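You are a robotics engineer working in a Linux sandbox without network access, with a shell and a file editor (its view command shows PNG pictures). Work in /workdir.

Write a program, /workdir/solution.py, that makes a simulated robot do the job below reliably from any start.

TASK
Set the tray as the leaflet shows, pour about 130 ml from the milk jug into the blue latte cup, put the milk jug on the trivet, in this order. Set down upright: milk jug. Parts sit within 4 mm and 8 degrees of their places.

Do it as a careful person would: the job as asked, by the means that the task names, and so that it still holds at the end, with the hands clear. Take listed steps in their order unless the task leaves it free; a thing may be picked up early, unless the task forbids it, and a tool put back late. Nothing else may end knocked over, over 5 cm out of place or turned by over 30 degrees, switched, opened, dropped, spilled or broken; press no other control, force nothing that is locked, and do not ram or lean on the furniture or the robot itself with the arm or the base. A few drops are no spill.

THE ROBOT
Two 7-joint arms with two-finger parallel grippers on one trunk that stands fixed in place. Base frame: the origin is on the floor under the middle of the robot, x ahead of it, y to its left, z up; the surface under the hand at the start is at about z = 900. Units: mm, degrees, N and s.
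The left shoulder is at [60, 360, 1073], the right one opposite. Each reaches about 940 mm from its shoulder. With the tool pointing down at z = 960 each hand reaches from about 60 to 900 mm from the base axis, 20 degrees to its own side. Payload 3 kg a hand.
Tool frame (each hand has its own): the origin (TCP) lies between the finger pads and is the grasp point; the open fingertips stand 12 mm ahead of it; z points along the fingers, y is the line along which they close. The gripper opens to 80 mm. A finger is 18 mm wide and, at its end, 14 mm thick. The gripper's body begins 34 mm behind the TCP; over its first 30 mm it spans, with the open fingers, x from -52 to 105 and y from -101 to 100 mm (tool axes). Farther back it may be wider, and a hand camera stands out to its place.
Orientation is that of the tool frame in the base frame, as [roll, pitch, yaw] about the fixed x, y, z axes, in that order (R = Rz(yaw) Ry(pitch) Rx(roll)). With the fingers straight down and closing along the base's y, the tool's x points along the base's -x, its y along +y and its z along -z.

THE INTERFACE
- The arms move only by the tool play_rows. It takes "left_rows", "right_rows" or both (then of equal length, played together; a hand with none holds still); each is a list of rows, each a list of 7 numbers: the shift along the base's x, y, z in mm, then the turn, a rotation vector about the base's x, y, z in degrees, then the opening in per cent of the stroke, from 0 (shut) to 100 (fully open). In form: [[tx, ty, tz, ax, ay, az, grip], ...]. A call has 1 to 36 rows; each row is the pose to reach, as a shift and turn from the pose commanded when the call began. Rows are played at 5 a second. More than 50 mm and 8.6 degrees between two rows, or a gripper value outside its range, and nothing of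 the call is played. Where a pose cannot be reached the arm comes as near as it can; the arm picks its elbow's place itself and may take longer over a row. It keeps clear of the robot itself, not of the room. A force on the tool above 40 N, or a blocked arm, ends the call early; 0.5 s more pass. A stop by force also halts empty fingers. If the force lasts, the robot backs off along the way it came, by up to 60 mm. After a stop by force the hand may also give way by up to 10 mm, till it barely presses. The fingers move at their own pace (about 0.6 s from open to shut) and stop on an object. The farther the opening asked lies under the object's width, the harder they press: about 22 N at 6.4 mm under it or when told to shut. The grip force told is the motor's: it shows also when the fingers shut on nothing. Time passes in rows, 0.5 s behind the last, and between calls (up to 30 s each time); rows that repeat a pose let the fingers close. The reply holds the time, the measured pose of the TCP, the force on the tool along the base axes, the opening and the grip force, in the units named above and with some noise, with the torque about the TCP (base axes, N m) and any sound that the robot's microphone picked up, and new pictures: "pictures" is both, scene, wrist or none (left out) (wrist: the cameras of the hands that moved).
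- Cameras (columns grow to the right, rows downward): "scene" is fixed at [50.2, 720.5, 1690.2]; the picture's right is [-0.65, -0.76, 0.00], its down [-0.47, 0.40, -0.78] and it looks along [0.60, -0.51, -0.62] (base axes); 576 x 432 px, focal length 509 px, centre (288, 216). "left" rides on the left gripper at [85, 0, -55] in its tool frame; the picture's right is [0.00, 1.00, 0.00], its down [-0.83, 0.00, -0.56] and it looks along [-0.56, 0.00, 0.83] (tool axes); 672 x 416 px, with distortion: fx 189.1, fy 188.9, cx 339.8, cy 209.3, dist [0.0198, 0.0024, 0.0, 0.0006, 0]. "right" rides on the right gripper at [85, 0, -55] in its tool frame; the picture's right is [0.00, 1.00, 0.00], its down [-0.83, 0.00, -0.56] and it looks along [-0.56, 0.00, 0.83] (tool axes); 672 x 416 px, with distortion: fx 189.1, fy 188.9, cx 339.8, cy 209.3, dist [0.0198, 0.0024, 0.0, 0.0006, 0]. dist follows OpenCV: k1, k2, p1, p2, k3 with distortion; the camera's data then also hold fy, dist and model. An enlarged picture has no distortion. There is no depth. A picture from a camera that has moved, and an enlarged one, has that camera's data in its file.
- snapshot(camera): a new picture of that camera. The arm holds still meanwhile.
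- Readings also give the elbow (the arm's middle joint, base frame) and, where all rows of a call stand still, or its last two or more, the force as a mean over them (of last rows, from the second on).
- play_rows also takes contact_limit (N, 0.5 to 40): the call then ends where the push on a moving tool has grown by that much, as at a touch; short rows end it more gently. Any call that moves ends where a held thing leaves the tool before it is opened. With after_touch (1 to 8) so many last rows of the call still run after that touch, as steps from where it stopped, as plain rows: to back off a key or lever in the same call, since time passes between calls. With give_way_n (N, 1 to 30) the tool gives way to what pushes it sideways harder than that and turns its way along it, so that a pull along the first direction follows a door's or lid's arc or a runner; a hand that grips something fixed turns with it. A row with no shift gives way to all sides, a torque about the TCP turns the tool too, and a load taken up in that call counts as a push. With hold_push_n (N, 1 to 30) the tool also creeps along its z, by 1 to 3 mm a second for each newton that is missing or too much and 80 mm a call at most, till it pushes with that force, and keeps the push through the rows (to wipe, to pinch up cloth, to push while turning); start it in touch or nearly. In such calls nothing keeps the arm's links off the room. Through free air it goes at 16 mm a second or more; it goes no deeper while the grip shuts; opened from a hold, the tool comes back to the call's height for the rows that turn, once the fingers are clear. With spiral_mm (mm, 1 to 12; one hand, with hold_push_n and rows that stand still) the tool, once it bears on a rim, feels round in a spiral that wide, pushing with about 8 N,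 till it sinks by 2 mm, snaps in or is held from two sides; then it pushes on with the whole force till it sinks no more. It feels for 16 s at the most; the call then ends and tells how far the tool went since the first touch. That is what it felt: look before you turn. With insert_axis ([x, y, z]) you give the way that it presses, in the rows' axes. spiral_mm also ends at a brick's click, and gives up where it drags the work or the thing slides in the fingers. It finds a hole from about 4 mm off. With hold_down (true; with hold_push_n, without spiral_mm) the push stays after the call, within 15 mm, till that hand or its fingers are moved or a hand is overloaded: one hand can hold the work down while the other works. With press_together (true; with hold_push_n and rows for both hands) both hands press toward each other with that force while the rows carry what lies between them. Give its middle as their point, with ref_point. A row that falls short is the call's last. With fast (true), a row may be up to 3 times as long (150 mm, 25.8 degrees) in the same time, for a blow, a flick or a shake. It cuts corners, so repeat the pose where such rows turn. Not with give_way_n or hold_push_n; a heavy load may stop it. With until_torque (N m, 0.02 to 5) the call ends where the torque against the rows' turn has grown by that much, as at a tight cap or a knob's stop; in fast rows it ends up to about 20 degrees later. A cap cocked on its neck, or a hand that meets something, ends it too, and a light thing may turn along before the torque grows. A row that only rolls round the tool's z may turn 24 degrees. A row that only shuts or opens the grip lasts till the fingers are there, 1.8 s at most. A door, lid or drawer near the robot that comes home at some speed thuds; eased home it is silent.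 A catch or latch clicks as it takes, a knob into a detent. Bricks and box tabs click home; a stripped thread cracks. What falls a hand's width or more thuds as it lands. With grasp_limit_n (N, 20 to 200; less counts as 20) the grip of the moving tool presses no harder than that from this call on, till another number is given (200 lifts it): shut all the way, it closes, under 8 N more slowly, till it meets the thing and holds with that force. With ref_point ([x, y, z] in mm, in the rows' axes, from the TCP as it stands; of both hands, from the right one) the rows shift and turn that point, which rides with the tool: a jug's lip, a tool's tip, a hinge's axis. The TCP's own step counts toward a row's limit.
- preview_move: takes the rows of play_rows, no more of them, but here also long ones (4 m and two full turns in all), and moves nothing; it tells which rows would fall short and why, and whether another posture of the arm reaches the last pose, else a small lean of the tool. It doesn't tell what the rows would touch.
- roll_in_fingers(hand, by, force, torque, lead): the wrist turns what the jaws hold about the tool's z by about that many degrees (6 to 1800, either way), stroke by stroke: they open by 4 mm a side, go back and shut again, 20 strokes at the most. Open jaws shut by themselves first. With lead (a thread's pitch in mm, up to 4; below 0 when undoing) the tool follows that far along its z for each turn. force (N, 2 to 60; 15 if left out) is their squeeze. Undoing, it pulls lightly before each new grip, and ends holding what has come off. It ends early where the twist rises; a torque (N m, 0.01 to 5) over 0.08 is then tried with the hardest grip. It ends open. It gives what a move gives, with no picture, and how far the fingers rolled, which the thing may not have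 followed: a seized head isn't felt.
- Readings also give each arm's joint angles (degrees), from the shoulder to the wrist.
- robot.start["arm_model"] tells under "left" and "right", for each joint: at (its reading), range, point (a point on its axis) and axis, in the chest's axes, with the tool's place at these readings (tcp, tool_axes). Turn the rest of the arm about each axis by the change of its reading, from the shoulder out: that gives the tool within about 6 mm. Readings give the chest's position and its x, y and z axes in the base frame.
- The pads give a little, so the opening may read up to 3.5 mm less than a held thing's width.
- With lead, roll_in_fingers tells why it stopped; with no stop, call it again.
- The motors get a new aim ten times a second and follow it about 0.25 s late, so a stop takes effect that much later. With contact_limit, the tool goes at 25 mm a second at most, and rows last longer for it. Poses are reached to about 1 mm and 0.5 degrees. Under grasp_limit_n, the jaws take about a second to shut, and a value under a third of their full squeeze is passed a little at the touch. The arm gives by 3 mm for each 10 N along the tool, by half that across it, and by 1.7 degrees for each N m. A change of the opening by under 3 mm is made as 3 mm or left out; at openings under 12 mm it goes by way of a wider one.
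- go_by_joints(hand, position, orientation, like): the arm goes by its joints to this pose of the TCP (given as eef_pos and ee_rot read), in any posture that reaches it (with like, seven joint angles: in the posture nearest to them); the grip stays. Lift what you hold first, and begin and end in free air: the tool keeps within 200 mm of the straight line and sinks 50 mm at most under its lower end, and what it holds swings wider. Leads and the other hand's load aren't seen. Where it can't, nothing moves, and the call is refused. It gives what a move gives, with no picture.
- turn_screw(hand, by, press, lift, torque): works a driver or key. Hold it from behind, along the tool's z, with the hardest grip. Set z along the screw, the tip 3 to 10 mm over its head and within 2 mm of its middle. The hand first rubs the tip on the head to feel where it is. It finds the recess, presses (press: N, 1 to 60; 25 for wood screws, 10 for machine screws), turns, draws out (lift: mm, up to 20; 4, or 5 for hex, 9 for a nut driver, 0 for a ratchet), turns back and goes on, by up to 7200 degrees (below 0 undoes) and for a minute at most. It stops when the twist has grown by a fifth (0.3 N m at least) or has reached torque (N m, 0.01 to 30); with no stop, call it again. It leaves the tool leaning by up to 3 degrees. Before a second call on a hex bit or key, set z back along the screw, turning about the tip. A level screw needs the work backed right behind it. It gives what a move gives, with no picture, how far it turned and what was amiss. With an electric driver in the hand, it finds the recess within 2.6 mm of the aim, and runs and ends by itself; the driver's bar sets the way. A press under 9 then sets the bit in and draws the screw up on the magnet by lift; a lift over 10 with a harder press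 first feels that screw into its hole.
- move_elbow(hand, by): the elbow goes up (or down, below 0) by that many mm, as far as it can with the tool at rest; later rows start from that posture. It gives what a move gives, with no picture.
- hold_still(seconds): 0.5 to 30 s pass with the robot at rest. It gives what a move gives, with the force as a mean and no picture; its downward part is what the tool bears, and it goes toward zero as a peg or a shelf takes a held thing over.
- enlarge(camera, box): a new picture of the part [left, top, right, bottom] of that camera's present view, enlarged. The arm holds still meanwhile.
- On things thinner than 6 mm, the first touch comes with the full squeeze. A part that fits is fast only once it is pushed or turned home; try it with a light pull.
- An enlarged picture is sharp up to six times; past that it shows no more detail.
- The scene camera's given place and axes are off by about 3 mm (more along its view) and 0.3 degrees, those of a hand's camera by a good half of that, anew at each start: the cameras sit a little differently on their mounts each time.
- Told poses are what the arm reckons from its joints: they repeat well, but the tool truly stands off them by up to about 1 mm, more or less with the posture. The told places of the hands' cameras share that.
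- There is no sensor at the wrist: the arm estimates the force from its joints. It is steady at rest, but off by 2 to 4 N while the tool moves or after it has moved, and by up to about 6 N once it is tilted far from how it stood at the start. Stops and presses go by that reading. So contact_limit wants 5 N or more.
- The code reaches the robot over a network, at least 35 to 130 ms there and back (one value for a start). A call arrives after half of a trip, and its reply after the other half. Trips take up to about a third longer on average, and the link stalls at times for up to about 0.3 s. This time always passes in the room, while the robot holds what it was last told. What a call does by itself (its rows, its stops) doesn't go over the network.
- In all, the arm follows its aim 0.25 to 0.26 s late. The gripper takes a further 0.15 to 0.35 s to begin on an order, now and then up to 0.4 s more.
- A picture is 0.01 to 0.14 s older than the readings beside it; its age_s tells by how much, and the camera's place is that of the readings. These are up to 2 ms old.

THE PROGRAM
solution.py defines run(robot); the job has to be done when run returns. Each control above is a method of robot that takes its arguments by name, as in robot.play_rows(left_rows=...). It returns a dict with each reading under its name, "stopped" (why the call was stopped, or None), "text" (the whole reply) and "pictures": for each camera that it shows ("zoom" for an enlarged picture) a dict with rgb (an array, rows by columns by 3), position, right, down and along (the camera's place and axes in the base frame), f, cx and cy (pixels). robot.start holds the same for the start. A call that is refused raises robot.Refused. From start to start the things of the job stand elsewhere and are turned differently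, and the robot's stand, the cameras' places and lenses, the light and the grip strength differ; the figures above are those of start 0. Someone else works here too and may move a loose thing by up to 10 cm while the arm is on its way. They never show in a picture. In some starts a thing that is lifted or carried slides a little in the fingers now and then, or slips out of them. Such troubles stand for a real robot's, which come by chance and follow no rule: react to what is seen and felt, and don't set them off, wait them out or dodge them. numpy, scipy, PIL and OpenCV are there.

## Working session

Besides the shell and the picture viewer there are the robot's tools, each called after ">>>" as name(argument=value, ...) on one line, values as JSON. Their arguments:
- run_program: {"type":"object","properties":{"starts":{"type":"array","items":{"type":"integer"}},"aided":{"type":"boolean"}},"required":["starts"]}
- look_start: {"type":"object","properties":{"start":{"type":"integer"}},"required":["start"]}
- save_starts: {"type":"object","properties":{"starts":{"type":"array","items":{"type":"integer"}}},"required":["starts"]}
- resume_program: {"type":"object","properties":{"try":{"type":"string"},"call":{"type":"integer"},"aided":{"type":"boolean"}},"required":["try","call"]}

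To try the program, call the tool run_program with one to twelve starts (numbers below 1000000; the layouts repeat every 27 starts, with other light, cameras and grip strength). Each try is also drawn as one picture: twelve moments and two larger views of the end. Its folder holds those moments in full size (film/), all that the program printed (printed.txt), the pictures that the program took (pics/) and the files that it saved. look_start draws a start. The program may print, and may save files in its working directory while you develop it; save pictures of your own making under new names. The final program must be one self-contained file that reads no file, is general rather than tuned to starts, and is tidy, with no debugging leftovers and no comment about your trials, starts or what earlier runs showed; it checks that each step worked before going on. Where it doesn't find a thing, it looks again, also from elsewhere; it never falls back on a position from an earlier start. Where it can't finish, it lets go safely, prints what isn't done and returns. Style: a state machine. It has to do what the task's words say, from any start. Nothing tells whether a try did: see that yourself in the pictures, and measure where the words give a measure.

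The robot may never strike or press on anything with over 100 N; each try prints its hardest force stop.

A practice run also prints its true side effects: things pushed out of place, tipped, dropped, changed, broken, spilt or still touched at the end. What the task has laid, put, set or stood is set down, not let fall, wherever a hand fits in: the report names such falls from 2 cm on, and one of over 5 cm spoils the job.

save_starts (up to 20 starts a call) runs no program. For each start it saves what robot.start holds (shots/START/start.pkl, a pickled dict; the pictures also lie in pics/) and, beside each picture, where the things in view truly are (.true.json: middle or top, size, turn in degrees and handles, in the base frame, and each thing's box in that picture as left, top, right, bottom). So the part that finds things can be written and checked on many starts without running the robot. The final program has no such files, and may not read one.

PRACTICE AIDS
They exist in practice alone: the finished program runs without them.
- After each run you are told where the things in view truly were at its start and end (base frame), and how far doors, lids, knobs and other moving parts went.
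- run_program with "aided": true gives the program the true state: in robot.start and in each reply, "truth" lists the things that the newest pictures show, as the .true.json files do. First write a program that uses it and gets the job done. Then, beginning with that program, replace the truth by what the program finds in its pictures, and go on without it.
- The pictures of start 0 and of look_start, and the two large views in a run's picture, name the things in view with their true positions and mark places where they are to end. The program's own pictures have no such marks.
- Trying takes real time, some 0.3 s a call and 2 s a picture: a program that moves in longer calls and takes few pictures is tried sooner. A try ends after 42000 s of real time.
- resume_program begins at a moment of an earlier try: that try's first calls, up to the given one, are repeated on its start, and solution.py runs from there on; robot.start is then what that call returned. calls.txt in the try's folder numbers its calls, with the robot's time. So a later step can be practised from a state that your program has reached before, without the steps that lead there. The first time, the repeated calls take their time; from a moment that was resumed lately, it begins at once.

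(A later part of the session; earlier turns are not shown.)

```bash
cd /workdir && cat src/70_errands.py
```

```text
# ---------------------------------------------------------------- moving things

GENTLE_GRIP, FIRM_GRIP = 20, 200


class Errand:
    """Takes a thing from where it is to its place. A grasp is the pose of the tool in the thing's frame."""

    stops = (45, 15)                # how far short of the grasp the hand stops to look
    rise = 25                       # how high the thing is lifted, and hovers over its place
    sink = 0.5                      # how far below its place it is lowered, if it touches nothing
    pace = 0.8
    is_bulky = False                # whether it takes both cameras to tell how the thing lies in the hand
    leeway = (3.0, 3.5, 5.0, 5.0)   # as Room.offset, for the thing to count as in its place

    def __init__(self, name, scout, grasps, dislike, opening, widths):
        self.name, self.scout, self.room = name, scout, scout.room
        self.grasps, self.dislike, self.opening, self.widths = grasps, dislike, opening, widths
        self.base, _, period = PLACES[name]
        self.ground = TRAY if self.base in PLACES else self.base
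        self.spins = np.arange(0.0, 360, period or 20)
        self.arm = self.grasp = self.spin = self.lifted = None
        self.engaged = self.helped = False

    # The poses of the tool. Those at the pick and at the landing also take stacks of grasps.

    def resting_pose(self):
        """The thing's pose, stood upright where its slant is no more than the pictures' noise."""
        pose, middle = self.room.pose(self.name), LOOKS[self.name].middle
        return upright(pose @ frame(middle)) @ frame(-middle) if tilt_of(pose) < 8 else pose

    def targets(self, spins):
        return self.room.goal(self.name) @ rz(spins)

    def pick(self, pose, grasp):
        return pose @ grasp

    def lift(self, pose, grasp):
        return [shift(z=self.rise) @ pose @ grasp]

    def landing(self, target, grasp):
        """As low as the fingers can go without meeting what the thing goes on."""
        lowest = apply(target @ grasp, hand_skin(self.widths[1]))[..., 2].min(-1)
        return shift(z=np.maximum(self.room.top(self.base) + 1 - lowest, 0)) @ target @ grasp

    def hover(self, target, grasp):
        return shift(z=self.rise) @ self.landing(target, grasp)

    def grip(self):
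        """The grasp as it has turned out."""
        return inverse(self.arm.in_hand)

    # Planning

    def load(self):
        return [self.name, *self.room.riders(self.name)]

    def awkwardness(self, tools, opening):
        """Grows as the hand comes close to things and as its camera sinks; infinite where it doesn't fit."""
        skin = apply(tools, hand_skin(opening))
        gap, lowest = clearance(self.room.solids(self.load())[1:], skin), skin[..., 2].min(-1)
        cost = (0.6 / (1 + np.abs(gap)) + 0.4 * np.maximum(BOARD_TOP + 1.5 - lowest, 0)
                + 1.5 * np.maximum(-tools[:, 2, 0], 0))
        return np.where((gap > 0) & (lowest > COUNTER_TOP + 1), cost, np.inf)

    def options(self, arm, dislike):
        """The arm's best grasps, each with its cost and the target that suits it best."""
        rate, targets = arm.kinematics.rate, self.targets(self.spins)
        picks = self.pick(self.resting_pose(), self.grasps)
        costs = dislike + self.awkwardness(picks, self.opening)
        costs = costs + 0.5 * self.awkwardness(picks @ shift(z=-self.stops[0]), self.opening)
        free = cheapest(costs, 400)
        if len(free) == 0:
            return []
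        strain, joints = rate(arm.joints, picks[free])
        costs = costs[free] + strain
        best = cheapest(costs, 900 // len(targets))
        if len(best) == 0:
            return []
        which, target = [g.astype(int) for g in grid(best, range(len(targets)))]
        grasps = self.grasps[free[which]]
        landings = self.landing(targets[target], grasps)
        costs = costs[which] + self.awkwardness(landings, self.widths[1] + 8)
        costs = (costs + rate(joints[which], landings, inverse(grasps))[0]).reshape(len(best), -1)
        return [(costs[i].min(), arm, self.grasps[free[best[i]]], targets[np.argmin(costs[i])])
                for i in cheapest(costs.min(1), 30)]

    def is_feasible(self, arm, grasp, target):
        """Whether there are free ways to the thing and on to its place."""
        pose = self.resting_pose()
        pick, lift = self.pick(pose, grasp), self.lift(pose, grasp)
        stance = Stance(arm.kinematics, arm.joints, arm.pose, self.opening)
        way = stance.route(pick @ shift(z=-self.stops[0]), self.room.solids())
        if way is None:
            return False
        joints, strain = stance.along([*way, pick, *lift])
        loaded = Stance(arm.kinematics, joints[-1], lift[-1], self.widths[1], self.name, inverse(grasp))
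        way = loaded.route(self.hover(target, grasp), self.room.solids(self.load())) if np.isfinite(strain) else None
        return way is not None and np.isfinite(loaded.along([*way, self.landing(target, grasp)])[1])

    def arms(self):
        return self.room.arms

    def plan(self, setbacks):
        """Chooses the arm and the grasp; after setbacks, not the same again. Returns whether there is one."""
        dislike = self.dislike + 0.15 * setbacks * np.random.default_rng(setbacks).random(len(self.grasps))
        options = [option for arm in self.arms() for option in self.options(arm, dislike)]
        for _, arm, grasp, target in sorted(options, key=lambda option: option[0]):
            if self.is_feasible(arm, grasp, target):
                self.arm, self.grasp = arm, grasp
                return True
        return False

    # Doing

    def make_room(self):
        self.helped = False
        self.room.park(self.room.other(self.arm))

    def call_helper(self):
        """Brings up the other hand, so that its camera looks on."""
        if not self.helped:
            self.helped = True
            self.scout.station(place_of(self.room.goal(self.name)), 150, vec(VIEWPOINTS[0][0]))

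    def look_at(self, name):
        return self.scout.track(name, self.room.arms if self.helped else [self.arm])

    def watch(self, name, expected):
        """Returns whether a thing shows; raises if it has gone or moved far."""
        seen = self.look_at(name)
        if seen is False:
            raise Lost(name)
        if not near(self.room.pose(name), expected, 14, 25):
            raise Trouble(f"the {name} has moved")
        return bool(seen)

    def free_pick(self):
        """The pick by the newest look at the thing, provided that the hand still fits in there."""
        pick = self.pick(self.resting_pose(), self.grasp)
        if clearance(self.room.solids(self.load())[1:], apply(pick, hand_skin(self.opening))) < -2:
            raise Trouble(f"the {self.name} leaves no room for that grasp")
        return pick

    def approach(self):
        """Brings the open hand up to the thing, looking at it on the way."""
        arm, planned = self.arm, self.resting_pose()
        arm.asked_opening = self.opening
        way = arm.stance.route(self.pick(planned, self.grasp) @ shift(z=-self.stops[0]), self.room.obstacles(arm))
        if way is None:
            raise Trouble(f"there is no way to the {self.name}")
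        far = np.flatnonzero(length(place_of(way) - place_of(way[-1])) > 90)
        if len(far):
            arm.follow(way[:far[-1] + 1])
            self.watch(self.name, planned)
            way = way[far[-1] + 1:]
        arm.follow(way, 0.7)
        seen = self.watch(self.name, planned)
        for stop in self.stops[1:]:
            pick, self.engaged = self.free_pick(), True
            arm.settle_at(pick @ shift(z=-stop))
            seen |= self.watch(self.name, planned)
        if not seen:
            raise Trouble(f"the {self.name} is out of the hand's sight")

    def close(self):
        arm, pick = self.arm, self.free_pick()
        self.engaged = True
        arm.settle_at(pick @ shift(z=-self.stops[-1]))
        arm.follow(pick, 0.4, touch=8)
        if not near(arm.pose, pick, 3, 4):
            raise Trouble(f"the fingers met something beside the {self.name}")
        arm.set_opening(0, 5, grasp_limit_n=GENTLE_GRIP if self.name in (BISCUIT, SUGAR) else FIRM_GRIP)
        if not self.feels_held():
            raise Lost(self.name)
        arm.held, arm.in_hand = self.name, inverse(arm.pose) @ pick @ inverse(self.grasp)

    def take(self):
        pose = self.resting_pose()
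        self.close()
        self.arm.follow(self.lift(pose, self.grasp), self.pace / 3)
        self.lifted, self.engaged = self.arm.pose, False
        self.make_sure()

    def feels_held(self):
        return self.widths[0] <= self.arm.opening <= self.widths[1]

    def holds(self):
        """Whether the thing is in the fingers; notes how it lies there. A thin one has to be seen."""
        if not self.feels_held():
            return False
        seen = self.look_at(self.name)
        planned, actual = [vec(length(p[:2]), p[2]) for p in (place_of(self.grasp), place_of(self.grip()))]
        return self.widths[0] > 0 or bool(seen and length(actual - planned) < 14)

    def make_sure(self):
        if not self.holds():
            raise Trouble(f"the {self.name} is not in the fingers")

    def carry(self):
        """Brings the thing over its place."""
        arm, grip, targets = self.arm, self.grip(), self.targets(self.spins)
        landings = self.landing(targets, grip)
        costs = np.minimum(self.awkwardness(landings, self.widths[1] + 8), 10)
        for i in cheapest(costs + arm.kinematics.rate(arm.joints, landings, arm.in_hand)[0], 5):
            if self.room.move(arm, [self.hover(targets[i], grip)], self.pace):
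                self.spin = self.spins[i]
                return
        raise Trouble(f"there is no way to the place of the {self.name}")

    def aim(self):
        """Looks at the load and at its place, and lines them up."""
        expected = {name: self.room.pose(name) for name in (self.ground, self.base)}
        if self.is_bulky:
            self.call_helper()
        for _ in range(3):
            if not any([self.watch(name, pose) for name, pose in expected.items()]) and not self.helped:
                self.call_helper()
                continue
            self.make_sure()
            hover = self.hover(self.targets(self.spin), self.grip())
            if near(self.arm.pose, hover, 7, 7):
                return
            self.arm.settle_at(hover, self.pace / 2)

    def lower(self):
        """Lowers the thing into its place. Returns whether it got all the way down."""
        landing = self.landing(self.targets(self.spin), self.grip())
        self.arm.settle_at(shift(z=10) @ landing, self.pace / 2)
        self.arm.follow(shift(z=-self.sink) @ landing, 0.25, touch=6)
        return place_of(self.arm.pose)[2] < place_of(landing)[2] + 3

    def set_down(self):
        for tries_left in (2, 1, 0):
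            self.aim()
            self.engaged = True
            if self.lower() or not tries_left:
                break
            self.arm.follow(shift(z=self.rise) @ self.arm.pose, self.pace / 2)
        self.release(self.targets(self.spin))

    def open_fingers(self):
        self.arm.set_opening(max(self.arm.opening + 10, min(self.opening, 20)), 3)

    def release(self, pose):
        """Opens the hand and draws it back, leaving the thing at that pose."""
        if self.arm.held:
            self.arm.held, self.arm.in_hand, self.room.poses[self.name] = None, EMPTY, pose
        if self.engaged:
            self.engaged = False
            if self.arm.asked_opening == 0:
                self.open_fingers()
            self.arm.follow(self.arm.pose @ shift(z=-self.stops[0]), 0.4)

    def put_back(self):
        """Sets the load down where it came from, or failing that where it is."""
        if self.lifted is not None:
            self.make_room()
            self.room.move(self.arm, [self.lifted], self.pace)
        height = apply(self.arm.pose, self.arm.stance.skin)[:, 2].min() - COUNTER_TOP
        self.engaged = True
        self.arm.follow(shift(z=-height - 2) @ self.arm.pose, 0.25, touch=6)
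        self.release(self.room.pose(self.name))

    def is_in_place(self, lenience=1.0):
        return bool((self.room.offset(self.name) <= lenience * vec(self.leeway)).all())

    def check(self):
        """Looks whether the thing sits in its place."""
        for name in (self.ground, self.name):
            if not self.look_at(name):
                self.scout.review([name])
        return self.is_in_place()


def across(heights, spins, leans, back=FINGERTIP, x=0.0):
    """Grasps from above that span a thing, and how much each is to be avoided."""
    z, spin, lean = grid(heights, spins, leans)
    return shift(x, 0, z) @ hand_axes(spin, lean) @ shift(z=-back), np.abs(lean) / 100 + np.abs(z - heights[0]) / 12


class BiscuitErrand(Errand):
    """The biscuit settles in its dish by itself, and its dome tells little of its tilt."""

    leeway = (5.0, 6.0, 0.0, 25.0)


class SaucerErrand(Errand):
    """The saucer is too wide to span, so it is pinched by its sloping rim.

    The hand can't lie as flat as that slope near the counter. It wedges the rim between its fingers, tips the saucer
    up on the far edge of its foot, and sets it down the same way.
    """

    stops = (45, 20)
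    pace, is_bulky = 0.6, True
    SLOPE = 73

    def __init__(self, scout):
        spin, roll = grid(ALL_ROUND, (90, -90))
        super().__init__(SAUCER, scout, rz(spin) @ shift(-70, 0, 19.5) @ hand_axes(0, self.SLOPE, roll), 0, 20, (0, 12))

    def tipped(self, pose, grasp, tip, hand_tilt, forward=0.0):
        """The tool's pose with the saucer tipped by that angle, and the rim wedged as far as the hand's tilt needs."""
        spin = rz(bearing(-place_of(grasp)))
        grasp = inverse(spin) @ grasp
        wedge = max(0, self.SLOPE - hand_tilt - tip)
        gape = 13 * np.sin(np.radians(wedge)) + 3 * np.cos(np.radians(wedge)) - 3
        upward = np.sign(grasp[..., 2:3, 1]) * grasp[..., :3, 1]
        wedged = about(at(grasp, z=13) + 1.5 * upward, ry(wedge)) @ frame(-gape / 2 * upward) @ grasp
        return pose @ spin @ shift(x=forward) @ about((30, 0, 0), ry(tip)) @ wedged

    def pick(self, pose, grasp):
        return self.tipped(pose, grasp, 0, 26)

    def lift(self, pose, grasp):
        path = [self.tipped(pose, grasp, *step) for step in ((7, 33), (14, 40), (22, 46))]
        return path + [shift(z=self.rise) @ path[-1]]

    def landing(self, target, grasp):
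        return shift(z=0.5) @ self.tipped(target, grasp, 5, 32, 0.5)

    def hover(self, target, grasp):
        return shift(z=self.rise + 10) @ self.tipped(target, grasp, 22, 51)

    def grip(self):
        """The grasp without the saucer's sag, which goes as soon as it touches down."""
        grasp = inverse(self.arm.in_hand)
        axis = unit(np.cross(grasp[:3, 2], UP))
        return about(at(grasp, z=10), turn(axis * (self.SLOPE - tilt_of(grasp @ EMPTY)))) @ grasp

    def lower(self):
        """The foot's far edge goes into the recess first and slides on to its wall."""
        target, grip = self.targets(self.spin), self.grip()
        self.arm.settle_at(shift(z=10) @ self.tipped(target, grip, 20, 48, -3), 0.3)
        path = [shift(z=0.5) @ self.tipped(target, grip, *step) for step in ((17, 46, -3), (11, 40, 0))]
        self.arm.follow(path + [self.landing(target, grip)], 0.15)
        return True

    def open_fingers(self):
        for opening in (14, 19, 24):
            self.arm.set_opening(opening)

    def plan(self, setbacks):
        return not self.room.riders(SAUCER) and super().plan(setbacks)


class CupErrand(Errand):
    """The cup would sag on its handle, so it is pinched by its rim."""

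    stops = (32,)
    rise, sink, pace, is_bulky = 20, 3.0, 0.5, True

    def __init__(self, scout):
        spin, lean, roll = grid(range(35, 330, 10), (0, 12, -12, 24, -24, 36, -36), (0, 180))
        grasps = rz(spin) @ shift(47.2, 0, 58) @ ry(10) @ hand_axes(90, lean, roll) @ shift(z=-PAD_MIDDLE)
        super().__init__(CUP, scout, grasps, np.abs(lean) / 100, 26, (1, 10))


class JugErrand(Errand):
    """The right hand pinches the jug's flat handle from the side, so that it can pour by rolling."""

    stops = (45, 28)
    rise, sink, pace = 20, 3.0, 0.45
    leeway = (5.0, 4.0, 0.0, 5.0)
    HANDLE_BEARING = 182.0

    def __init__(self, scout):
        grasps = shift(75, 0, 87) @ hand_axes(-90, vec([88]), 180) @ shift(z=-9)
        super().__init__(JUG, scout, grasps, 0, 16, (0, 8))

    @classmethod
    def is_ready(cls, room):
        return abs(wrapped(yaw_of(room.pose(JUG)) - cls.HANDLE_BEARING)) < 15

    def arms(self):
        return self.room.arms[1:]

    def approach(self):
        """A high elbow leaves the wrist the most room to roll."""
        super().approach()
        self.arm.raise_elbow()
        self.watch(JUG, self.room.pose(JUG))


class JugTurning(Errand):
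    """Turns the jug where it stands, by the top of its handle, till the right hand can take it."""

    stops = (35,)
    pace = 0.5

    def __init__(self, scout):
        lean, roll = grid((-20, 0, 20, 40), (0, 180))
        grasps = shift(64, 0, 101) @ hand_axes(180, lean, roll) @ shift(z=-PAD_MIDDLE)
        super().__init__(JUG, scout, grasps, np.abs(lean) / 200, 40, (13, 22))
        self.spins = vec([JugErrand.HANDLE_BEARING])

    def targets(self, spins):
        return frame(place_of(self.room.pose(JUG))) @ rz(spins)

    def lift(self, pose, grasp):
        return glide(pose, self.targets(self.spins[0]), 12) @ grasp

    def landing(self, target, grasp):
        return target @ grasp

    def hover(self, target, grasp):
        return target @ grasp

    def take(self):
        self.close()

    def carry(self):
        self.arm.follow(self.lift(self.room.pose(JUG), self.grip()), self.pace)

    def set_down(self):
        self.release(self.room.pose(JUG))

    def check(self):
        return self.watch(JUG, self.room.pose(JUG)) and JugErrand.is_ready(self.room)


def errand_for(name, scout):
    if name == SAUCER:
        return SaucerErrand(scout)
    if name == CUP:
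        return CupErrand(scout)
    if name == JUG:
        return JugErrand(scout)
    leans = (0, 12, -12, 24, -24, 36, -36)
    grasps, opening, widths = {
        BISCUIT_DISH: (across((22, 25), ALL_ROUND, leans, PAD_MIDDLE), 72, (52, 60)),
        SUGAR_DISH: (across((19, 22), ALL_ROUND, leans, PAD_MIDDLE), 62, (42, 50)),
        BISCUIT: (across((6, 8), ALL_ROUND, leans), 48, (26, 36)),
        SUGAR: (across((9, 12), range(0, 360, 90), leans), 30, (11, 18)),
        SPOON: (across((2, 4), (0, 180), leans[:3], x=3), 26, (5, 12)),
    }[name]
    return (BiscuitErrand if name == BISCUIT else Errand)(name, scout, *grasps, opening, widths)
```

```bash
cd /workdir && cat src/80_pour.py src/90_service.py
```

```text
# ---------------------------------------------------------------- pouring

MILK = 130.0
SPOUT = vec(-57.5, 0, 108)
WATCH_FROM = [(-20, 200, 330), (-90, 220, 300), (30, 150, 380)]


def cup_radius(height):
    return 35.1 + 0.176 * height


def cup_volume(height):
    """Millilitres up to that height, from an arbitrary mark."""
    return np.pi * cup_radius(height) ** 3 / (3 * 0.176) / 1000


def drink_level(view, cup, blinds, highest):
    """The height in the cup at which the drink meets the dark wall, and how clearly that shows."""
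    heights, ring = np.arange(12, highest, 0.25), oval(1.0)[:-1:2]

    def rings(outward):
        flat = (cup_radius(heights) + outward)[:, None, None] * ring
        return np.concatenate([flat, np.broadcast_to(heights[:, None, None], flat.shape[:2] + (1,))], -1)

    points, eye = rings(0), apply(inverse(cup), view.eye[None])[0]
    at_rim = points + (eye - points) * (65 - points[..., 2:]) / (eye[2] - points[..., 2:])
    seen = (length(at_rim[..., :2]) < 44) & view.shows(apply(cup, points), blinds)
    inner, outer = [view.colours(view.project(apply(cup, rings(outward))), 0.7) for outward in (-0.6, 0.6)]
    step = (inner[..., 0] - outer[..., 0]) / (inner[..., 0] + outer[..., 0] + 0.15)
    clearness = (step * seen).sum(1) / np.maximum(seen.sum(1), 16)
    peak = np.argmax(clearness)
    weights = np.maximum(clearness - 0.7 * clearness[peak], 0) * (np.abs(heights - heights[peak]) < 2.5) + 1e-12
    return np.average(heights, weights=weights), clearness[peak]


def pouring(cup, heading, tilt):
    """Poses of the jug, tilted toward the heading with its spout low over the cup.

    It swings round to that heading while it is still dry, which spares the wrist at both ends of the tilt.
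    """
    heading = heading + np.interp(tilt, (0, 40), (18, 0))
    forward = np.interp(tilt, (0, 20, 40, 55), (-56, -31, -17, -15))
    height = np.interp(tilt, (0, 20, 40, 55, 75), (140, 127, 105, 90, 86))
    return frame(place_of(cup)) @ rz(heading) @ shift(forward, 0, height) @ rz(180) @ ry(-tilt) @ frame(-SPOUT)


class Pourer:
    """Pours with the right hand while the left hand's camera watches the drink rise."""

    FLOW = 9.0          # ml a second
    PER_DEGREE = 9.5    # ml that the jug gives for each degree
    LAG = 0.7           # seconds that the milk runs on after a picture, if the jug goes back at once
    DRY_TILT, FULL_TILT = 34.0, 77.0

    def __init__(self, scout):
        self.scout, self.room = scout, scout.room
        self.watcher, self.arm = scout.arms
        self.espresso = self.level = None
        self.milk, self.tilt, self.heading, self.posts = 0.0, self.DRY_TILT, 0.0, 0

    @property
    def is_done(self):
        return self.milk > 0.92 * MILK

    def post_watcher(self):
        cup = place_of(self.room.pose(CUP))
        eye, self.posts = cup + WATCH_FROM[self.posts % len(WATCH_FROM)], self.posts + 1
        if not self.scout.post(self.watcher, eye, square(cup + 50 * UP, 60)):
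            raise Trouble("there is no place to watch the cup from")

    def measure(self, find_cup=False):
        """Reads how much milk is in the cup. Returns the time of the reading."""
        views = self.scout.close_ups(CUP, self.room.pose(CUP), [self.watcher])
        if not views or find_cup and not self.scout.track(CUP, [self.watcher], views):
            raise Lost(CUP)
        highest = 62 if find_cup else min(self.level + 9, 62)
        level, clearness = drink_level(views[0], self.room.pose(CUP), self.scout.blinds(CUP), highest)
        if clearness < 0.08:
            raise Trouble("the drink's level doesn't show")
        self.level, self.espresso = level, self.espresso or level
        self.milk = max(cup_volume(level) - cup_volume(self.espresso), 0)
        return self.arm.link.readings["time_s"]

    def tools(self, tilts, heading=None):
        heading = self.heading if heading is None else heading
        return pouring(self.room.pose(CUP), heading, vec(tilts)) @ inverse(self.arm.in_hand)

    def cost(self, heading):
        """What it takes to pour toward that heading. The last degrees of the tilt may be out of reach, at a price."""
        arm, solids, tilts = self.arm, self.room.solids([JUG, CUP]), np.arange(0, 73, 4)
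        path = self.tools(tilts, heading)
        cost, joints = arm.kinematics.rate(arm.joints, path[:1], arm.in_hand)
        stance = Stance(arm.kinematics, joints[0], path[0], arm.opening, JUG, arm.in_hand)
        if clearance(solids, apply(path, stance.skin)).min() < 0:
            return np.inf
        history = stance.along(path)[0]
        strain = np.minimum(arm.kinematics.strain(history), np.where(tilts > 60, 4, np.inf))
        return cost[0] + strain.max() + strain.mean() + stance.crowding(path, history, solids)

    def come_up(self):
        """Brings the jug beside the cup and tilts it as far as it stays dry."""
        self.measure(find_cup=True)
        headings = np.arange(-40.0, 30, 5)
        for self.heading in headings[cheapest(vec([self.cost(heading) for heading in headings]), 3)]:
            if self.room.move(self.arm, self.tools([0]), 0.45):
                return
        raise Trouble("there is no way to pour")

    def pour(self):
        """Tilts on so that the milk runs evenly, and back just before there is enough."""
        arm = self.arm
        self.tilt = max(self.DRY_TILT, self.tilt - 10)
        try:
            arm.follow(self.tools(np.linspace(0, self.tilt, 12)), 0.4)
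            then, flow, hold = self.measure(find_cup=True), 0.0, 0.0
            while self.tilt < self.FULL_TILT:
                before, step = self.milk, min(1.3 * flow / self.PER_DEGREE + 0.2 * (self.FLOW - flow), 2.0)
                self.tilt += max(step, 0)
                if arm.play(self.tools([self.tilt - max(step, 0) / 2, self.tilt])):
                    raise Stopped("the pouring arm was stopped")
                now = self.measure()
                flow, cycle, then = (flow + 2 * max(self.milk - before, 0) / (now - then)) / 3, now - then, now
                hold = (MILK - self.milk) / max(flow, 2) - self.LAG
                if hold < cycle:
                    break
            onward = np.arange(np.clip(round(5 * hold), 0, 8) + 1) * 0.2 * flow / self.PER_DEGREE
            arm.play(self.tools(self.tilt + np.concatenate([onward[1:], onward[-1] - (6, 13, 19, 23)])))
        finally:
            tilt = tilt_of(self.room.pose(JUG))
            arm.follow(self.tools(np.linspace(tilt, 0, 12)), 0.45)
        self.measure(find_cup=True)
# ---------------------------------------------------------------- the job

SURVEY, INSPECTION = "survey", "inspection"
PATIENCE = 6


class Service:
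    """The job as a state machine: each state is a method that returns the next state."""

    def __init__(self, robot):
        link = Link(robot)
        self.room = Room([Arm(link, side) for side in ("left", "right")])
        self.scout = Scout(self.room)
        self.pourer = Pourer(self.scout)
        self.step, self.errand = SURVEY, None
        self.done, self.given_up, self.lost = set(), set(), []
        self.setbacks = dict.fromkeys([SURVEY, INSPECTION, *PLACES], 0)
        self.bumped = self.stuck = False

    def run(self):
        state = self.choose_step
        while state:
            try:
                state = state()
            except Trouble as trouble:
                state = self.take_setback(trouble)
        self.report()

    def choose_step(self):
        """The first step that is neither done nor given up. The tray is inspected before the pour and at the end."""
        self.errand = None
        steps = [SURVEY, *PLACES]
        steps.insert(len(steps) - (JUG not in self.done), INSPECTION)
        self.step = next((step for step in steps if step not in self.done | self.given_up), None)
        if self.step is None or SURVEY in self.given_up:
            return self.finish
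        if self.step in (SURVEY, INSPECTION):
            return self.survey if self.step == SURVEY else self.inspect
        needed = CUP if self.step == JUG else PLACES[self.step][0]
        if needed in PLACES and self.room.offset(needed)[0] > 12:
            self.given_up.add(self.step)
            return self.choose_step
        must_turn = self.step == JUG and not JugErrand.is_ready(self.room)
        self.errand = JugTurning(self.scout) if must_turn else errand_for(self.step, self.scout)
        return self.plan

    def survey(self):
        self.scout.survey()
        self.done.add(SURVEY)
        return self.choose_step

    def plan(self):
        if not self.errand.plan(self.setbacks[self.step]):
            for arm in self.room.arms:
                self.room.park(arm)
            if not self.errand.plan(self.setbacks[self.step]):
                self.lost.append(self.step)
                raise Trouble(f"there is no way to take the {self.step}")
        return self.approach

    def must_pour(self):
        return isinstance(self.errand, JugErrand) and not self.pourer.is_done

    def approach(self):
        if self.must_pour():
            self.pourer.post_watcher()
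        else:
            self.errand.make_room()
        self.errand.approach()
        return self.take

    def take(self):
        self.errand.take()
        return self.pour if self.must_pour() else self.carry

    def pour(self):
        self.pourer.come_up()
        self.errand.make_sure()
        self.pourer.pour()
        if not self.pourer.is_done:
            raise Trouble(f"only {self.pourer.milk:.0f} ml are in the cup")
        self.errand.make_room()
        self.errand.make_sure()
        return self.carry

    def carry(self):
        self.errand.carry()
        return self.set_down

    def set_down(self):
        self.errand.set_down()
        return self.check

    def check(self):
        if not self.errand.check():
            raise Trouble(f"the {self.step} doesn't sit right")
        if not isinstance(self.errand, JugTurning):
            self.done.add(self.step)
            self.done.discard(INSPECTION)
        return self.choose_step

    def inspect(self):
        """Looks over what has been placed; what has since left its place is to be done again."""
        placed = [name for name in PLACES if name in self.done]
        self.scout.review([TRAY] + [name for name in placed if name != JUG])
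        if JUG in placed:
            self.scout.review([JUG])
        self.done -= {name for name in placed if not errand_for(name, self.scout).is_in_place(2.0)}
        self.done.add(INSPECTION)
        return self.choose_step

    def take_setback(self, trouble):
        print(f"{self.step or 'end'}: {trouble}")
        if self.step is None:
            return None
        self.setbacks[self.step] += 1
        self.bumped |= isinstance(trouble, Stopped)
        self.stuck |= isinstance(trouble, Stuck)
        if isinstance(trouble, Lost):
            self.lost.append(trouble.name)
        return self.recover if self.setbacks[self.step] < 2 * PATIENCE else self.finish

    def recover(self):
        """Gets the hand into a safe state: clear of the things, or with its load securely held."""
        errand, worn_out = self.errand, self.setbacks[self.step] >= PATIENCE
        if errand and errand.arm:
            if errand.arm.held and not errand.holds():
                self.lost.append(errand.name)
                self.bumped = False
            elif errand.arm.held and not worn_out and not errand.engaged:
                return self.search
            elif errand.arm.held:
                errand.put_back()
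                self.lost.append(errand.name)
            errand.release(self.room.pose(errand.name))
        if worn_out:
            self.given_up.add(self.step)
            self.lost.clear()
        return self.search

    def search(self):
        """Frees an arm that is stuck and finds again what is missing; after a bump, looks everything over."""
        if self.stuck:
            self.stuck = False
            self.room.untangle()
        if self.bumped and SURVEY in self.done:
            self.bumped = False
            for name in [name for name in self.room.poses if not self.room.holder(name)]:
                self.scout.review([name])
        while self.lost:
            self.scout.find_again(self.lost[0])
            self.lost = [name for name in self.lost if name != self.lost[0]]
        if not (self.errand and self.errand.arm and self.errand.arm.held):
            return self.choose_step
        if self.must_pour():
            self.pourer.post_watcher()
            return self.pour
        self.errand.make_room()
        return self.carry

    def finish(self):
        self.step = None
        if self.errand and self.errand.arm and self.errand.arm.held:
            self.errand.put_back()
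        for arm in self.room.arms:
            self.room.park(arm)
        for arm in self.room.arms:
            self.room.move(arm, [arm.home])

    def report(self):
        undone = [f"the {name} is not in its place" for name in PLACES if name not in self.done]
        if not self.pourer.is_done:
            undone.append("the milk is not poured")
        print("Not done: " + "; ".join(undone) if undone else f"Done, with {self.pourer.milk:.0f} ml of milk.")


def run(robot):
    Service(robot).run()
```

```bash
cd /workdir && cat src/40_views.py src/50_fit.py src/55_looks.py
```

```text
# ---------------------------------------------------------------- pictures

def camera_pose(picture):
    return frame(picture["position"], vec(picture["right"], picture["down"], picture["along"]).T)


class View:
    """An enlarged picture from a hand's camera."""

    def __init__(self, picture, tool, opening, offset, white, blinds=()):
        self.rgb = np.asarray(picture["rgb"], np.float32) / np.float32(white)
        self.camera = frame(tool[:3, :3] @ offset) @ camera_pose(picture)
        self.eye = place_of(self.camera)
        self.focal, self.middle = picture["f"], vec(picture["cx"], picture["cy"]) - 0.5
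        self.tool = tool
        self.blinds = [solid.placed(tool) for solid in finger_solids(opening)] + list(blinds)
        self.blurred = {}

    def project(self, points):
        local = (points - self.eye) @ self.camera[:3, :3]
        return self.middle + self.focal * local[..., :2] / np.maximum(local[..., 2:], 1)

    def scale(self, points):
        """Pixels to the millimetre at the points."""
        return self.focal / np.maximum((points - self.eye) @ self.camera[:3, 2], 1)

    def shows(self, points, solids=()):
        """Which of the points lie in the picture with nothing in front of them."""
        pixels = self.project(points)
        seen = ((pixels > 2) & (pixels < vec(self.rgb.shape[1::-1]) - 3)).all(-1)
        for solid in [*self.blinds, *solids]:
            seen &= ~solid.blocks(self.eye, points)
        return seen

    def colours(self, pixels, blur=1.0):
        blur = 2 ** (round(2 * np.log2(max(blur, 0.7))) / 2)
        if blur not in self.blurred:
            self.blurred[blur] = cv2.GaussianBlur(self.rgb, (0, 0), blur)
        count = pixels.size // 2
        where = np.resize(pixels.astype(np.float32), (count // 1024 + 1, 1024, 2))
        found = cv2.remap(self.blurred[blur], where, None, cv2.INTER_LINEAR, borderMode=cv2.BORDER_REPLICATE)
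        return found.reshape(-1, 3)[:count].reshape(pixels.shape[:-1] + (3,))


class Camera:
    """The camera on one hand."""

    def __init__(self, arm, picture):
        self.arm = arm
        self.mount = inverse(arm.pose) @ camera_pose(picture)
        self.focal, self.middle = picture["f"], vec(picture["cx"], picture["cy"])
        self.bulge = picture.get("dist", [0])[0]
        self.size = vec(np.shape(picture["rgb"])[1::-1])
        self.offset, self.white = np.zeros(3), np.ones(3)

    def pixels(self, points):
        local = apply(inverse(self.arm.pose @ self.mount), points)
        slopes = local[:, :2] / np.maximum(local[:, 2:], 1)
        return self.middle + self.focal * slopes * (1 + self.bulge * length(slopes)[:, None] ** 2)

    def faces(self, points):
        pixels = self.pixels(points)
        return (pixels.max(0) > 0).all() and (pixels.min(0) < self.size).all()

    def view(self, points, blinds=()):
        """A new picture, enlarged so that the points just fit in."""
        pixels = self.pixels(points)
        low, high = np.clip(pixels.min(0), 0, self.size), np.clip(pixels.max(0), 0, self.size)
        half = self.size / 2 * np.clip(((high - low) / self.size).max(), 1 / 6, 1)
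        centre = np.clip((low + high) / 2, half, self.size - half)
        corners = np.concatenate([centre - half, centre + half]).round().astype(int)
        picture = self.arm.link.call("enlarge", camera=self.arm.side, box=corners.tolist())["pictures"]["zoom"]
        return View(picture, self.arm.pose, self.arm.opening, self.offset, self.white, blinds)

    def calibrate(self, area, counter):
        """Takes the pale counter for white, and learns from the open fingers where the camera truly sits."""
        view = self.view(area)
        colours = view.colours(view.project(counter[view.shows(counter)]))
        self.white = self.white * np.median(colours[colours.sum(1) > np.percentile(colours.sum(1), 55)], 0)
        view = self.view(apply(self.arm.pose, np.stack(grid((-12, 12), (-68, 68), (-12, 18)), -1)))
        view.blinds = []
        starts = view.tool @ shift(*grid(*[(-3, 0, 3)] * 3))
        fingers = fit(OPEN_FINGERS, starts, [view], 1.5, vec(4, 4, 4, 0.01, 0.01, 0.01), drift=0)[0]
        if fingers.share > 0.5:
            self.offset = self.offset - place_of(inverse(view.tool) @ fingers.pose)

    def stands(self, eye, points, solids):
        """Free tool poses, the easiest first, with the camera near the eye and the points clear of the fingers."""
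        spin, heading, tilt, back, rise = grid(range(0, 360, 30), range(0, 360, 60), (0, 15, 30), (0, 70, 150), (0, 60))
        keep = (tilt > 0) | (heading == 0)
        inward = unit((self.arm.kinematics.points[0] - eye) * (1, 1, 0))
        axes = hand_axes(heading, tilt, spin + heading)[keep]
        eyes = eye + back[keep, None] * inward + rise[keep, None] * UP
        tools = frame(eyes) @ axes @ frame(-place_of(self.mount))
        rays = (points - eyes[:, None]) @ axes[:, :3, :3]
        ahead = np.degrees(np.arctan2(-rays[..., 0], rays[..., 2]))
        aside = np.degrees(np.arcsin(unit(rays)[..., 1]))
        outside = np.maximum(np.maximum(-8 - ahead, ahead - 45), np.abs(aside) - 45).max(1)
        cost = np.maximum(outside, -6) / 12 + (back / 200 + rise / 200 + tilt / 150)[keep]
        best = np.argsort(cost)[:240]
        best = best[clearance(solids, apply(tools[best], hand_skin(FULL_OPENING))) > 8][:90]
        if len(best) == 0:
            return []
        cost = cost[best] + self.arm.kinematics.rate(self.arm.joints, tools[best])[0]
        return [tools[best[i]] for i in np.argsort(cost) if np.isfinite(cost[i])]
# ---------------------------------------------------------------- fitting shapes to pictures

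TOP, SIDE, INSIDE = (0, 1), (1, 0), (-1, 0)
CHANCE = 0.28   # the share of edges that any picture bears out

# A pose; the share of the edges in sight that the pictures bear out; and how far all its edges outdo chance.
Match = namedtuple("Match", "pose share evidence")


def edge(corners, z=0.0, faces=(TOP, SIDE), spacing=3.0, weight=1.0):
    """Points on a line through the corners, each with its direction, its two faces and its weight.

    A face is given by how far it looks out (to the right of the line) and up. An edge shows where one of its
    faces is turned to the eye.
    """
    corners = vec(corners)
    if corners.shape[1] == 2:
        corners = np.column_stack([corners, np.full(len(corners), z)])
    way = np.concatenate([[0], np.cumsum(length(np.diff(corners, axis=0)))])
    count = max(2, round(way[-1] / spacing))
    stops = (np.arange(count) + 0.5) * way[-1] / count
    before, points, after = [np.stack([np.interp(stops + d, way, c) for c in corners.T], -1) for d in (-0.3, 0, 0.3)]
    along = unit(after - before)
    out = unit(np.cross(along, UP))
    normals = [np.broadcast_to(f if len(f) == 3 else f[0] * out + f[1] * UP, out.shape) for f in (faces[0], faces[-1])]
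    return np.column_stack([points, along, *normals, np.full(count, weight)])


def oval(x, y=None, middle=(0, 0), span=(0, 360)):
    angle = np.radians(np.linspace(*span, 145))
    return middle + np.stack([x * np.cos(angle), (y or x) * np.sin(angle)], -1)


def oblong(x, y, radius=0.0, middle=(0, 0)):
    arcs = [oval(radius, middle=vec(sx * (x - radius), sy * (y - radius)) + middle, span=(90 * i, 90 * i + 90))
            for i, (sx, sy) in enumerate(((1, 1), (-1, 1), (-1, -1), (1, -1)))]
    return np.concatenate(arcs + [arcs[0][:1]])


class Look:
    """How a thing shows in pictures.

    It is fitted by its edges, or by the outline of a smooth bulk. It is first spotted by a round patch
    (x, z and radius) of some tint: ranges of lightness, redness and blueness, as logarithms against the counter.
    """

    def __init__(self, edges=(), bulk=None, patch=(0, 0, 0), tint=None, spins=(0,), lean=0):
        self.edges = np.concatenate(edges) if edges else None
        self.bulk, self.tint, self.spins, self.lean = bulk, tint, spins, lean
        self.patch, self.radius = vec(patch[0], 0, patch[1]), patch[2]
        points = bulk if bulk is not None else self.edges[:, :3]
        self.middle = vec(0, 0, np.mean(points[:, 2]))
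        self.size = length(points - self.middle).max()
        self.enough = 0.2 if self.size < 100 else 0.07
        self.freedom = vec(100, 100, 6 if self.size < 100 else 0.5, lean / 2 + 0.3, lean / 2 + 0.3, 30)

    def seen_from(self, poses, eye):
        """For each pose the edge points, their directions and their weights (none where hidden), in the room."""
        eyes = (eye - place_of(poses))[:, None] @ poses[:, :3, :3]
        if self.bulk is not None:
            ray = unit(eyes - self.middle)
            first = unit(np.cross(ray, (0.6, 0.8, 0)))
            circle = oval(1.0)[:-1:4]
            outward = circle[:, :1] * first + circle[:, 1:] * np.cross(ray, first)
            points = self.bulk[np.argmax(outward @ self.bulk.T, -1)]
            along, weights = np.cross(ray, outward), np.ones(points.shape[:2])
        else:
            points, along, one, other, weights = np.split(self.edges, (3, 6, 9, 12), 1)
            rays = unit(eyes - points)
            facing = np.maximum((rays * one).sum(-1), (rays * other).sum(-1))
            weights = weights[:, 0] * np.clip(8 * facing, 0, 1)
        return apply(poses, points), along @ np.swapaxes(poses[:, :3, :3], 1, 2), weights

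    def in_sight(self, pose, view, solids):
        """Whether a view would show enough of its edges."""
        points, _, weights = self.seen_from(pose[None], view.eye)
        return (weights * view.shows(points, solids)).sum() > self.enough * weights.sum()

    def likeness(self, colours):
        """How well each colour goes with the tint, from 0 to 1."""
        red, green, blue = np.moveaxis(np.log(colours + 0.025), -1, 0)
        tints = np.stack([(red + green + blue) / 3, red - green, blue - green], -1)
        low, high = vec(self.tint).T
        return np.exp(-0.5 * length((tints - np.clip(tints, low, high)) / (0.25, 0.05, 0.07)) ** 2)

    def tinted(self, poses, views, solids=()):
        """For each pose, how much of the patch has the right tint."""
        spread = np.concatenate([oval(part * self.radius)[:-1:18] for part in (0.3, 0.55, 0.75)])
        points = apply(poses, self.patch + np.column_stack([spread, np.zeros(len(spread))]))
        seen = np.array([view.shows(points, solids) for view in views])
        alike = np.array([self.likeness(view.colours(view.project(points), 1.4)) for view in views])
        return (seen * alike).sum((0, 2)) / np.maximum(seen.sum((0, 2)), 4)


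def spots(look, views, middle, half, solids=(), count=8):
    """The likeliest places of a thing's patch on a level square: well tinted, with edges all round."""
    step = look.radius / 5
    line = step * np.arange(-int(half / step) - 7, int(half / step) + 8)
    points = middle + np.stack([*np.meshgrid(line, line), np.zeros((len(line),) * 2)], -1)
    total, seen = np.zeros((2, len(line), len(line)))
    for view in views:
        colours = view.colours(view.project(points), 0.4 * step * np.median(view.scale(points)))
        shown = view.shows(points, solids).astype(np.float32)
        down, across = np.gradient(np.log(colours + 0.1), axis=(0, 1))
        ringed = 0.0
        for x, y in oval(1.0)[:-1:12]:
            change = length(x * across + y * down) ** 2
            clear = cv2.dilate(change / (change + 0.07 ** 2), np.ones((3, 3)))
            ringed += np.roll(clear, (-round(5 * y), -round(5 * x)), (0, 1)) / 12
        cover = cv2.blur(shown, (9, 9)) ** 2
        total += cover * ringed ** 2 * np.sqrt(cv2.blur(look.likeness(colours) * shown, (7, 7)) + 1e-6)
        seen += cover
    merit = cv2.GaussianBlur(total / np.maximum(seen, 1), (0, 0), 1.0)[7:-7, 7:-7]
    peaks = np.argwhere((merit >= cv2.dilate(merit, np.ones((7, 7)))) & (merit > 0.15 * merit.max() + 0.002))
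    peaks = peaks[np.argsort(-merit[tuple(peaks.T)])[:count]] + 7
    return points[tuple(peaks.T)]


def nearest_edges(view, pixels, normals, reach):
    """How far along each normal the picture has an edge, and how sure that is; the reach is in pixels."""
    step = max(reach / 2, 0.7)
    stops = step * np.arange(-7, 8, dtype=np.float32)
    pixels, normals = pixels[..., None, :].astype(np.float32), normals[..., None, :].astype(np.float32)
    colours = view.colours(pixels + normals * stops[:, None], 0.7 * step)
    change = (colours[..., 2:, :] - colours[..., :-2, :]) / (colours.mean(-2, keepdims=True) + 0.1)
    change = change + 1.5 * (change - change.mean(-1, keepdims=True))
    before, after = np.roll(change, 1, 1), np.roll(change, -1, 1)
    contrast = np.sqrt(squared((2 * change + before + after) / 4) / 3)
    clutter = np.minimum(squared(change - before), squared(change - after))[..., 1:-1] / 3
    left, middle, right = contrast[..., :-2], contrast[..., 1:-1], contrast[..., 2:]
    peaks = (middle >= left) & (middle > right)
    bend = np.maximum(4 * middle - 2 * left - 2 * right, 1e-6)
    offsets = stops[2:-2] + step * np.clip((right - left) / bend, -0.5, 0.5)
    clear = middle ** 2 / (middle ** 2 + 0.04 ** 2 + (0.3 * contrast.max(-1, keepdims=True)) ** 2 + 2 * clutter)
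    votes = peaks * clear * np.exp(-0.5 * (offsets / reach) ** 2)
    sharp = votes ** 2
    return (sharp * offsets).sum(-1) / (sharp.sum(-1) + 1e-9), votes.max(-1)


def fit(look, starts, views, reach, doubt, solids=(), drift=1.0, anchor=None):
    """Moves each start pose till the thing's edges lie on those in the views. Returns the matches, the best first.

    The reach (mm) is how far off a start may be, the doubt how freely it may shift (mm) and turn (degrees) away from
    the anchor, or else from itself. Each view may drift a little, as the cameras are not quite where they are told.
    """
    poses, count = np.array(starts), 6 + 3 * len(views)
    anchor = starts if anchor is None else anchor
    centres = at(poses, *look.middle)
    play = []
    for view in views:
        sideways = (0.3 + 0.002 * length(view.eye - centres.mean(0))) * view.scale(centres).mean()
        play += [sideways, sideways, 0.25 / look.size]
    stiffness = 1 / np.concatenate([doubt[:3], np.radians(doubt[3:]), drift * vec(play) + 1e-6]) ** 2
    drifts = np.zeros((len(poses), len(views), 3))
    for radius in np.concatenate([np.geomspace(reach, 0.5, int(3 * np.log2(reach / 0.5)) + 2), [0.5, 0.5]]):
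        centres = at(poses, *look.middle)
        moved = np.concatenate([centres - at(anchor, *look.middle), np.radians(turn_between(anchor, poses)),
                                drifts.reshape(len(poses), -1)], 1)
        matrix, pull = np.tile(np.diag(stiffness), (len(poses), 1, 1)), -stiffness * moved
        borne, shown, whole = np.zeros((3, len(poses)))
        for i, view in enumerate(views):
            points, along, weights = look.seen_from(poses, view.eye)
            whole += weights.sum(1)
            weights = weights * view.shows(points, solids)
            pixels = view.project(points)
            normals = unit(view.project(points + 0.1 * along) - pixels)[..., ::-1] * (1, -1)
            spread = max(radius * np.median(view.scale(centres)), 1.2)
            outward = pixels - view.project(centres)[:, None]
            drifted = pixels + drifts[:, i, None, :2] + drifts[:, i, None, 2:] * outward
            offsets, sure = nearest_edges(view, drifted, normals, spread)
            deeper = -(normals * (pixels - view.middle)).sum(-1, keepdims=True) / view.focal
            slope = view.scale(points)[..., None] * np.concatenate([normals, deeper], -1) @ view.camera[:3, :3].T
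            rates = np.zeros(points.shape[:2] + (count,))
            rates[..., :3], rates[..., 3:6] = slope, np.cross(points - centres[:, None], slope)
            rates[..., 6 + 3 * i:8 + 3 * i], rates[..., 8 + 3 * i] = normals, (normals * outward).sum(-1)
            trusted = rates * (weights * sure * 40 / weights.shape[1] / spread ** 2)[..., None]
            matrix += np.swapaxes(trusted, 1, 2) @ rates
            pull += (trusted * offsets[..., None]).sum(1)
            borne, shown = borne + (weights * sure).sum(1), shown + weights.sum(1)
        change = np.linalg.solve(matrix, pull[..., None])[..., 0]
        poses = frame(change[:, :3]) @ about(centres, turn(np.degrees(change[:, 3:6]))) @ poses
        drifts += change[:, 6:].reshape(drifts.shape)
    shares = borne / np.maximum(shown, 1.75 * look.enough * whole + 1e-9)
    evidence = (borne - CHANCE * shown) / (whole + 1e-9)
    return [Match(poses[i], shares[i], evidence[i]) for i in np.argsort(-evidence)]


def jitter(pose, look, millimetres, degrees=0.0, count=12):
    """The pose, and others close to it."""
    noise = np.random.default_rng(0).normal(size=(count, 6)) * np.minimum(np.arange(count), 1)[:, None]
    centre = at(pose, *look.middle)
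    return frame(noise[:, :3] * millimetres) @ about(centre, turn(noise[:, 3:] * degrees)) @ pose


def best_fit(look, starts, views, reach, doubt, solids=(), drift=1.0, anchor=None):
    """The best match from these starts, polished."""
    rough = fit(look, starts, views, reach, doubt, solids, drift, anchor)[0].pose
    close = jitter(rough, look, np.minimum(doubt[:3] / 2, 1.3), np.minimum(doubt[3:] / 2, 1.5))
    return fit(look, close, views, 1.0, doubt, solids, drift, rough if anchor is None else anchor)[0]


def identify(look, starts, views, reach, solids):
    """The best fit of a thing that lies loose, and how much its edges and its tint speak for it."""
    pose, share, _ = best_fit(look, starts, views, reach, look.freedom, solids)
    return pose, share * min(1.0, 2.5 * look.tinted(pose[None], views, solids)[0])


def search(look, views, middle, half, solids=()):
    """Poses that the thing may have within the square, each with how well it shows."""
    leans = np.concatenate([[(0, 0, 0)], level(oval(look.lean)[:-1:24], 0)]) if look.lean else np.zeros((1, 3))
    turns = (turn(leans)[:, None] @ rz(vec(look.spins))).reshape(-1, 4, 4)
    found = []
    for spot in spots(look, views, middle + look.patch * UP, half, solids):
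        showing = [view for view in views if view.shows(spot, solids)]
        if showing:
            starts = frame(spot) @ turns @ frame(-look.patch)
            starts = fit(look, starts, showing, look.radius / 3, look.freedom, solids)[0].pose @ rz(vec(look.spins))
            found.append(identify(look, starts, showing, look.radius / 10 + 1, solids))
    return found


def face_up(pose):
    """The pose of the sugar cube, taken from the face that it most nearly stands on."""
    turns = frame(axes=Rotation.create_group("O").as_matrix())
    poses = pose @ shift(z=8) @ turns @ shift(z=-8)
    return poses[np.argmin(tilt_of(poses) + 0.01 * length(turn_between(pose, poses)))]
def dish_edges(rim, z, floor, foot):
    return [edge(oval(rim), z), edge(oval(rim - 2.5), z, (TOP, INSIDE), weight=0.5),
            edge(oval(floor), 8, [(-0.85, 0.53)], weight=0.6), edge(oval(foot), 0, [(0.85, -0.45)], weight=0.3)]


def recess_edges(corners):
    return [edge(corners, 16, [TOP], 6), edge(corners, 11, [INSIDE], 6, 0.5)]


def mirrored(corners):
    return np.concatenate([corners, vec(corners)[::-1] * (1, -1, 1)])


def level(corners, z):
    return np.column_stack([corners, np.full(len(corners), z)])


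ALL_ROUND = range(0, 360, 15)
CUP_HANDLE = [(49, -13, 63), (54, -9.5, 62), (61, -7.5, 62), (72, -7, 61), (79, -6.8, 58)]
JUG_SPOUT = [(-28.6, 28.6, 109.6), (-36, 20.5, 110), (-42, 14.5, 110), (-50, 9, 109), (-56, 4, 108.5), (-57.5, 0, 108)]
LOOKS = {
    MACHINE: Look([edge([(-21, -175), (-21, 86)], 63, spacing=8),
                   edge([(-57, -175), (-57, 86)], 8, [(-1, 0, 0)], 10, 0.7),
                   *[edge([(-52, y), (20, y)], 63, [TOP], 4) for y in (-178, 88.5)],
                   *[edge([(-38, y), (20, y)], 58, [TOP], 5, 0.6) for y in (-196, 106)],
                   *[edge([(-57, y, 12), (-57, y, 55)], faces=[(-1, 0, 0)], spacing=5) for y in (-178, 88.5)]]),
    TRAY: Look([edge(oblong(165, 95, 14), 16, spacing=10), edge(oblong(165, 95, 14), 0, [SIDE], 14, 0.5),
                *recess_edges(oval(31.5, middle=(-78, 0))), *recess_edges(oval(21.3, middle=(48, 34))),
                *recess_edges(oval(16.3, middle=(122, 34))), *recess_edges(oblong(64.7, 13.7, 13.7, (80, -52)))],
               patch=(70, 16, 95), tint=((-1.7, -0.6), (0.15, 0.42), (-0.28, 0)), spins=range(0, 360, 30)),
    TRIVET: Look([edge(oval(56), 7.7, spacing=6), edge(oval(55.6), 0, [SIDE], 6, 0.5),
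                  edge(oval(50), 8, [TOP], 8, 0.5), edge(oval(48), 8, [TOP], 8, 0.5)],
                 patch=(0, 8, 56), tint=((-1.3, -0.5), (0.2, 0.4), (-0.6, -0.25))),
    SAUCER: Look([edge(oval(70), 21, spacing=6), edge(oval(67.5), 21, [TOP], 6)],
                 patch=(0, 21, 70), tint=((-0.8, 0.5), (-0.1, 0.08), (-0.08, 0.3)), lean=15),
    BISCUIT_DISH: Look(dish_edges(28.85, 21.7, 17.8, 19.2),
                       patch=(0, 17, 29), tint=((-2.3, -0.5), (-0.8, -0.17), (-0.35, 0.1)), lean=30),
    SUGAR_DISH: Look(dish_edges(23.8, 18.8, 14, 14.7),
                     patch=(0, 15, 24), tint=((-2.5, -0.5), (-0.7, 0), (0.3, 1.3)), lean=30),
    BISCUIT: Look(bulk=np.concatenate([level(oval(r), z) for r, z in (
                      (14.3, 0), (16.5, 2.6), (16.3, 7.8), (13.7, 13.5), (8, 17.5), (2, 19))]),
                  patch=(0, 8, 16), tint=((-1.4, -0.3), (0.18, 0.4), (-0.7, -0.32)), lean=30),
    SUGAR: Look([edge(oblong(7.83, 7.83), 15.85, spacing=2), edge(oblong(7.8, 7.8), 0.15, [SIDE], 2, 0.7),
                 *[edge([(7.8 * x, 7.8 * y, 0), (7.8 * x, 7.8 * y, 16)], faces=[(x, 0, 0), (0, y, 0)], spacing=2)
                   for x in (-1, 1) for y in (-1, 1)]],
                patch=(0, 12, 10), tint=((-1, 0.3), (-0.08, 0.07), (-0.08, 0.25)), spins=(0, 30, 60), lean=30),
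    SPOON: Look([edge(oval(16.7, 11.2, (-44, 0), (12, 348)), 6.5),
                 edge([(-10, 1.85), (-28, 1.85)], 6), edge([(-28, -1.85), (-10, -1.85)], 6),
                 edge(oblong(35, 4.9, 1, (25.3, 0)), 7.5, weight=0.6),
                 edge(oblong(35, 4.9, 1, (25.3, 0)), 0.5, [SIDE], weight=0.4)],
                patch=(-44, 6, 13), tint=((-1.5, 0.5), (-0.1, 0.1), (-0.1, 0.3)), spins=ALL_ROUND),
    CUP: Look([edge(oval(49.9, span=(18, 342)), 64, spacing=5), edge(oval(46), 64, (TOP, INSIDE), 5, 0.6),
               edge(CUP_HANDLE, spacing=2.5, weight=1.5), edge(mirrored(CUP_HANDLE)[5:], spacing=2.5, weight=1.5)],
              patch=(0, 64, 50), tint=((-3, -0.8), (-0.7, 0.3), (0.3, 1.5)), spins=ALL_ROUND),
    JUG: Look([edge(np.concatenate([level(oval(40.4, span=(-135, 135)), 109.6), mirrored(JUG_SPOUT)]), spacing=4),
               edge(oval(43), 0, [SIDE], 6, 0.5), edge([(45, -9), (72, -9)], 102.3), edge([(72, 9), (45, 9)], 102.3),
               *[edge([(74.7, y, 100), (74.7, y, 34)], faces=[(1, 0, 0), (0, y / 9, 0)], spacing=4) for y in (-9, 9)]],
              patch=(0, 109, 41), tint=((-1.2, 0.5), (-0.1, 0.15), (-0.15, 0.2)), spins=ALL_ROUND),
}
OPEN_FINGERS = Look([edge(vec(line) * (1, side, 1), faces=[(1, 0, 0)], spacing=1) for side in (-1, 1) for line in (
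    [(9.6, 40, 8.7), (9.6, 52.5, 8.7)], [(9.7, 48.8, -5.6), (9.7, 48.8, 7.9)], [(9.7, 53.7, -5.6), (9.7, 53.7, 7.9)],
    [(-6.7, 47.5, -6.7), (8.3, 47.5, -6.7)], [(-7.5, 39.5, -6.3), (-7.5, 46.5, -6.3)],
    [(9.9, 48.6, -8.1), (9.9, 55.6, -19.1)], [(9.9, 56.2, -8.1), (9.9, 61.6, -16.6)],
    [(-8.5, 48.2, -8.3), (-8.5, 54.2, -17.8)])])
```

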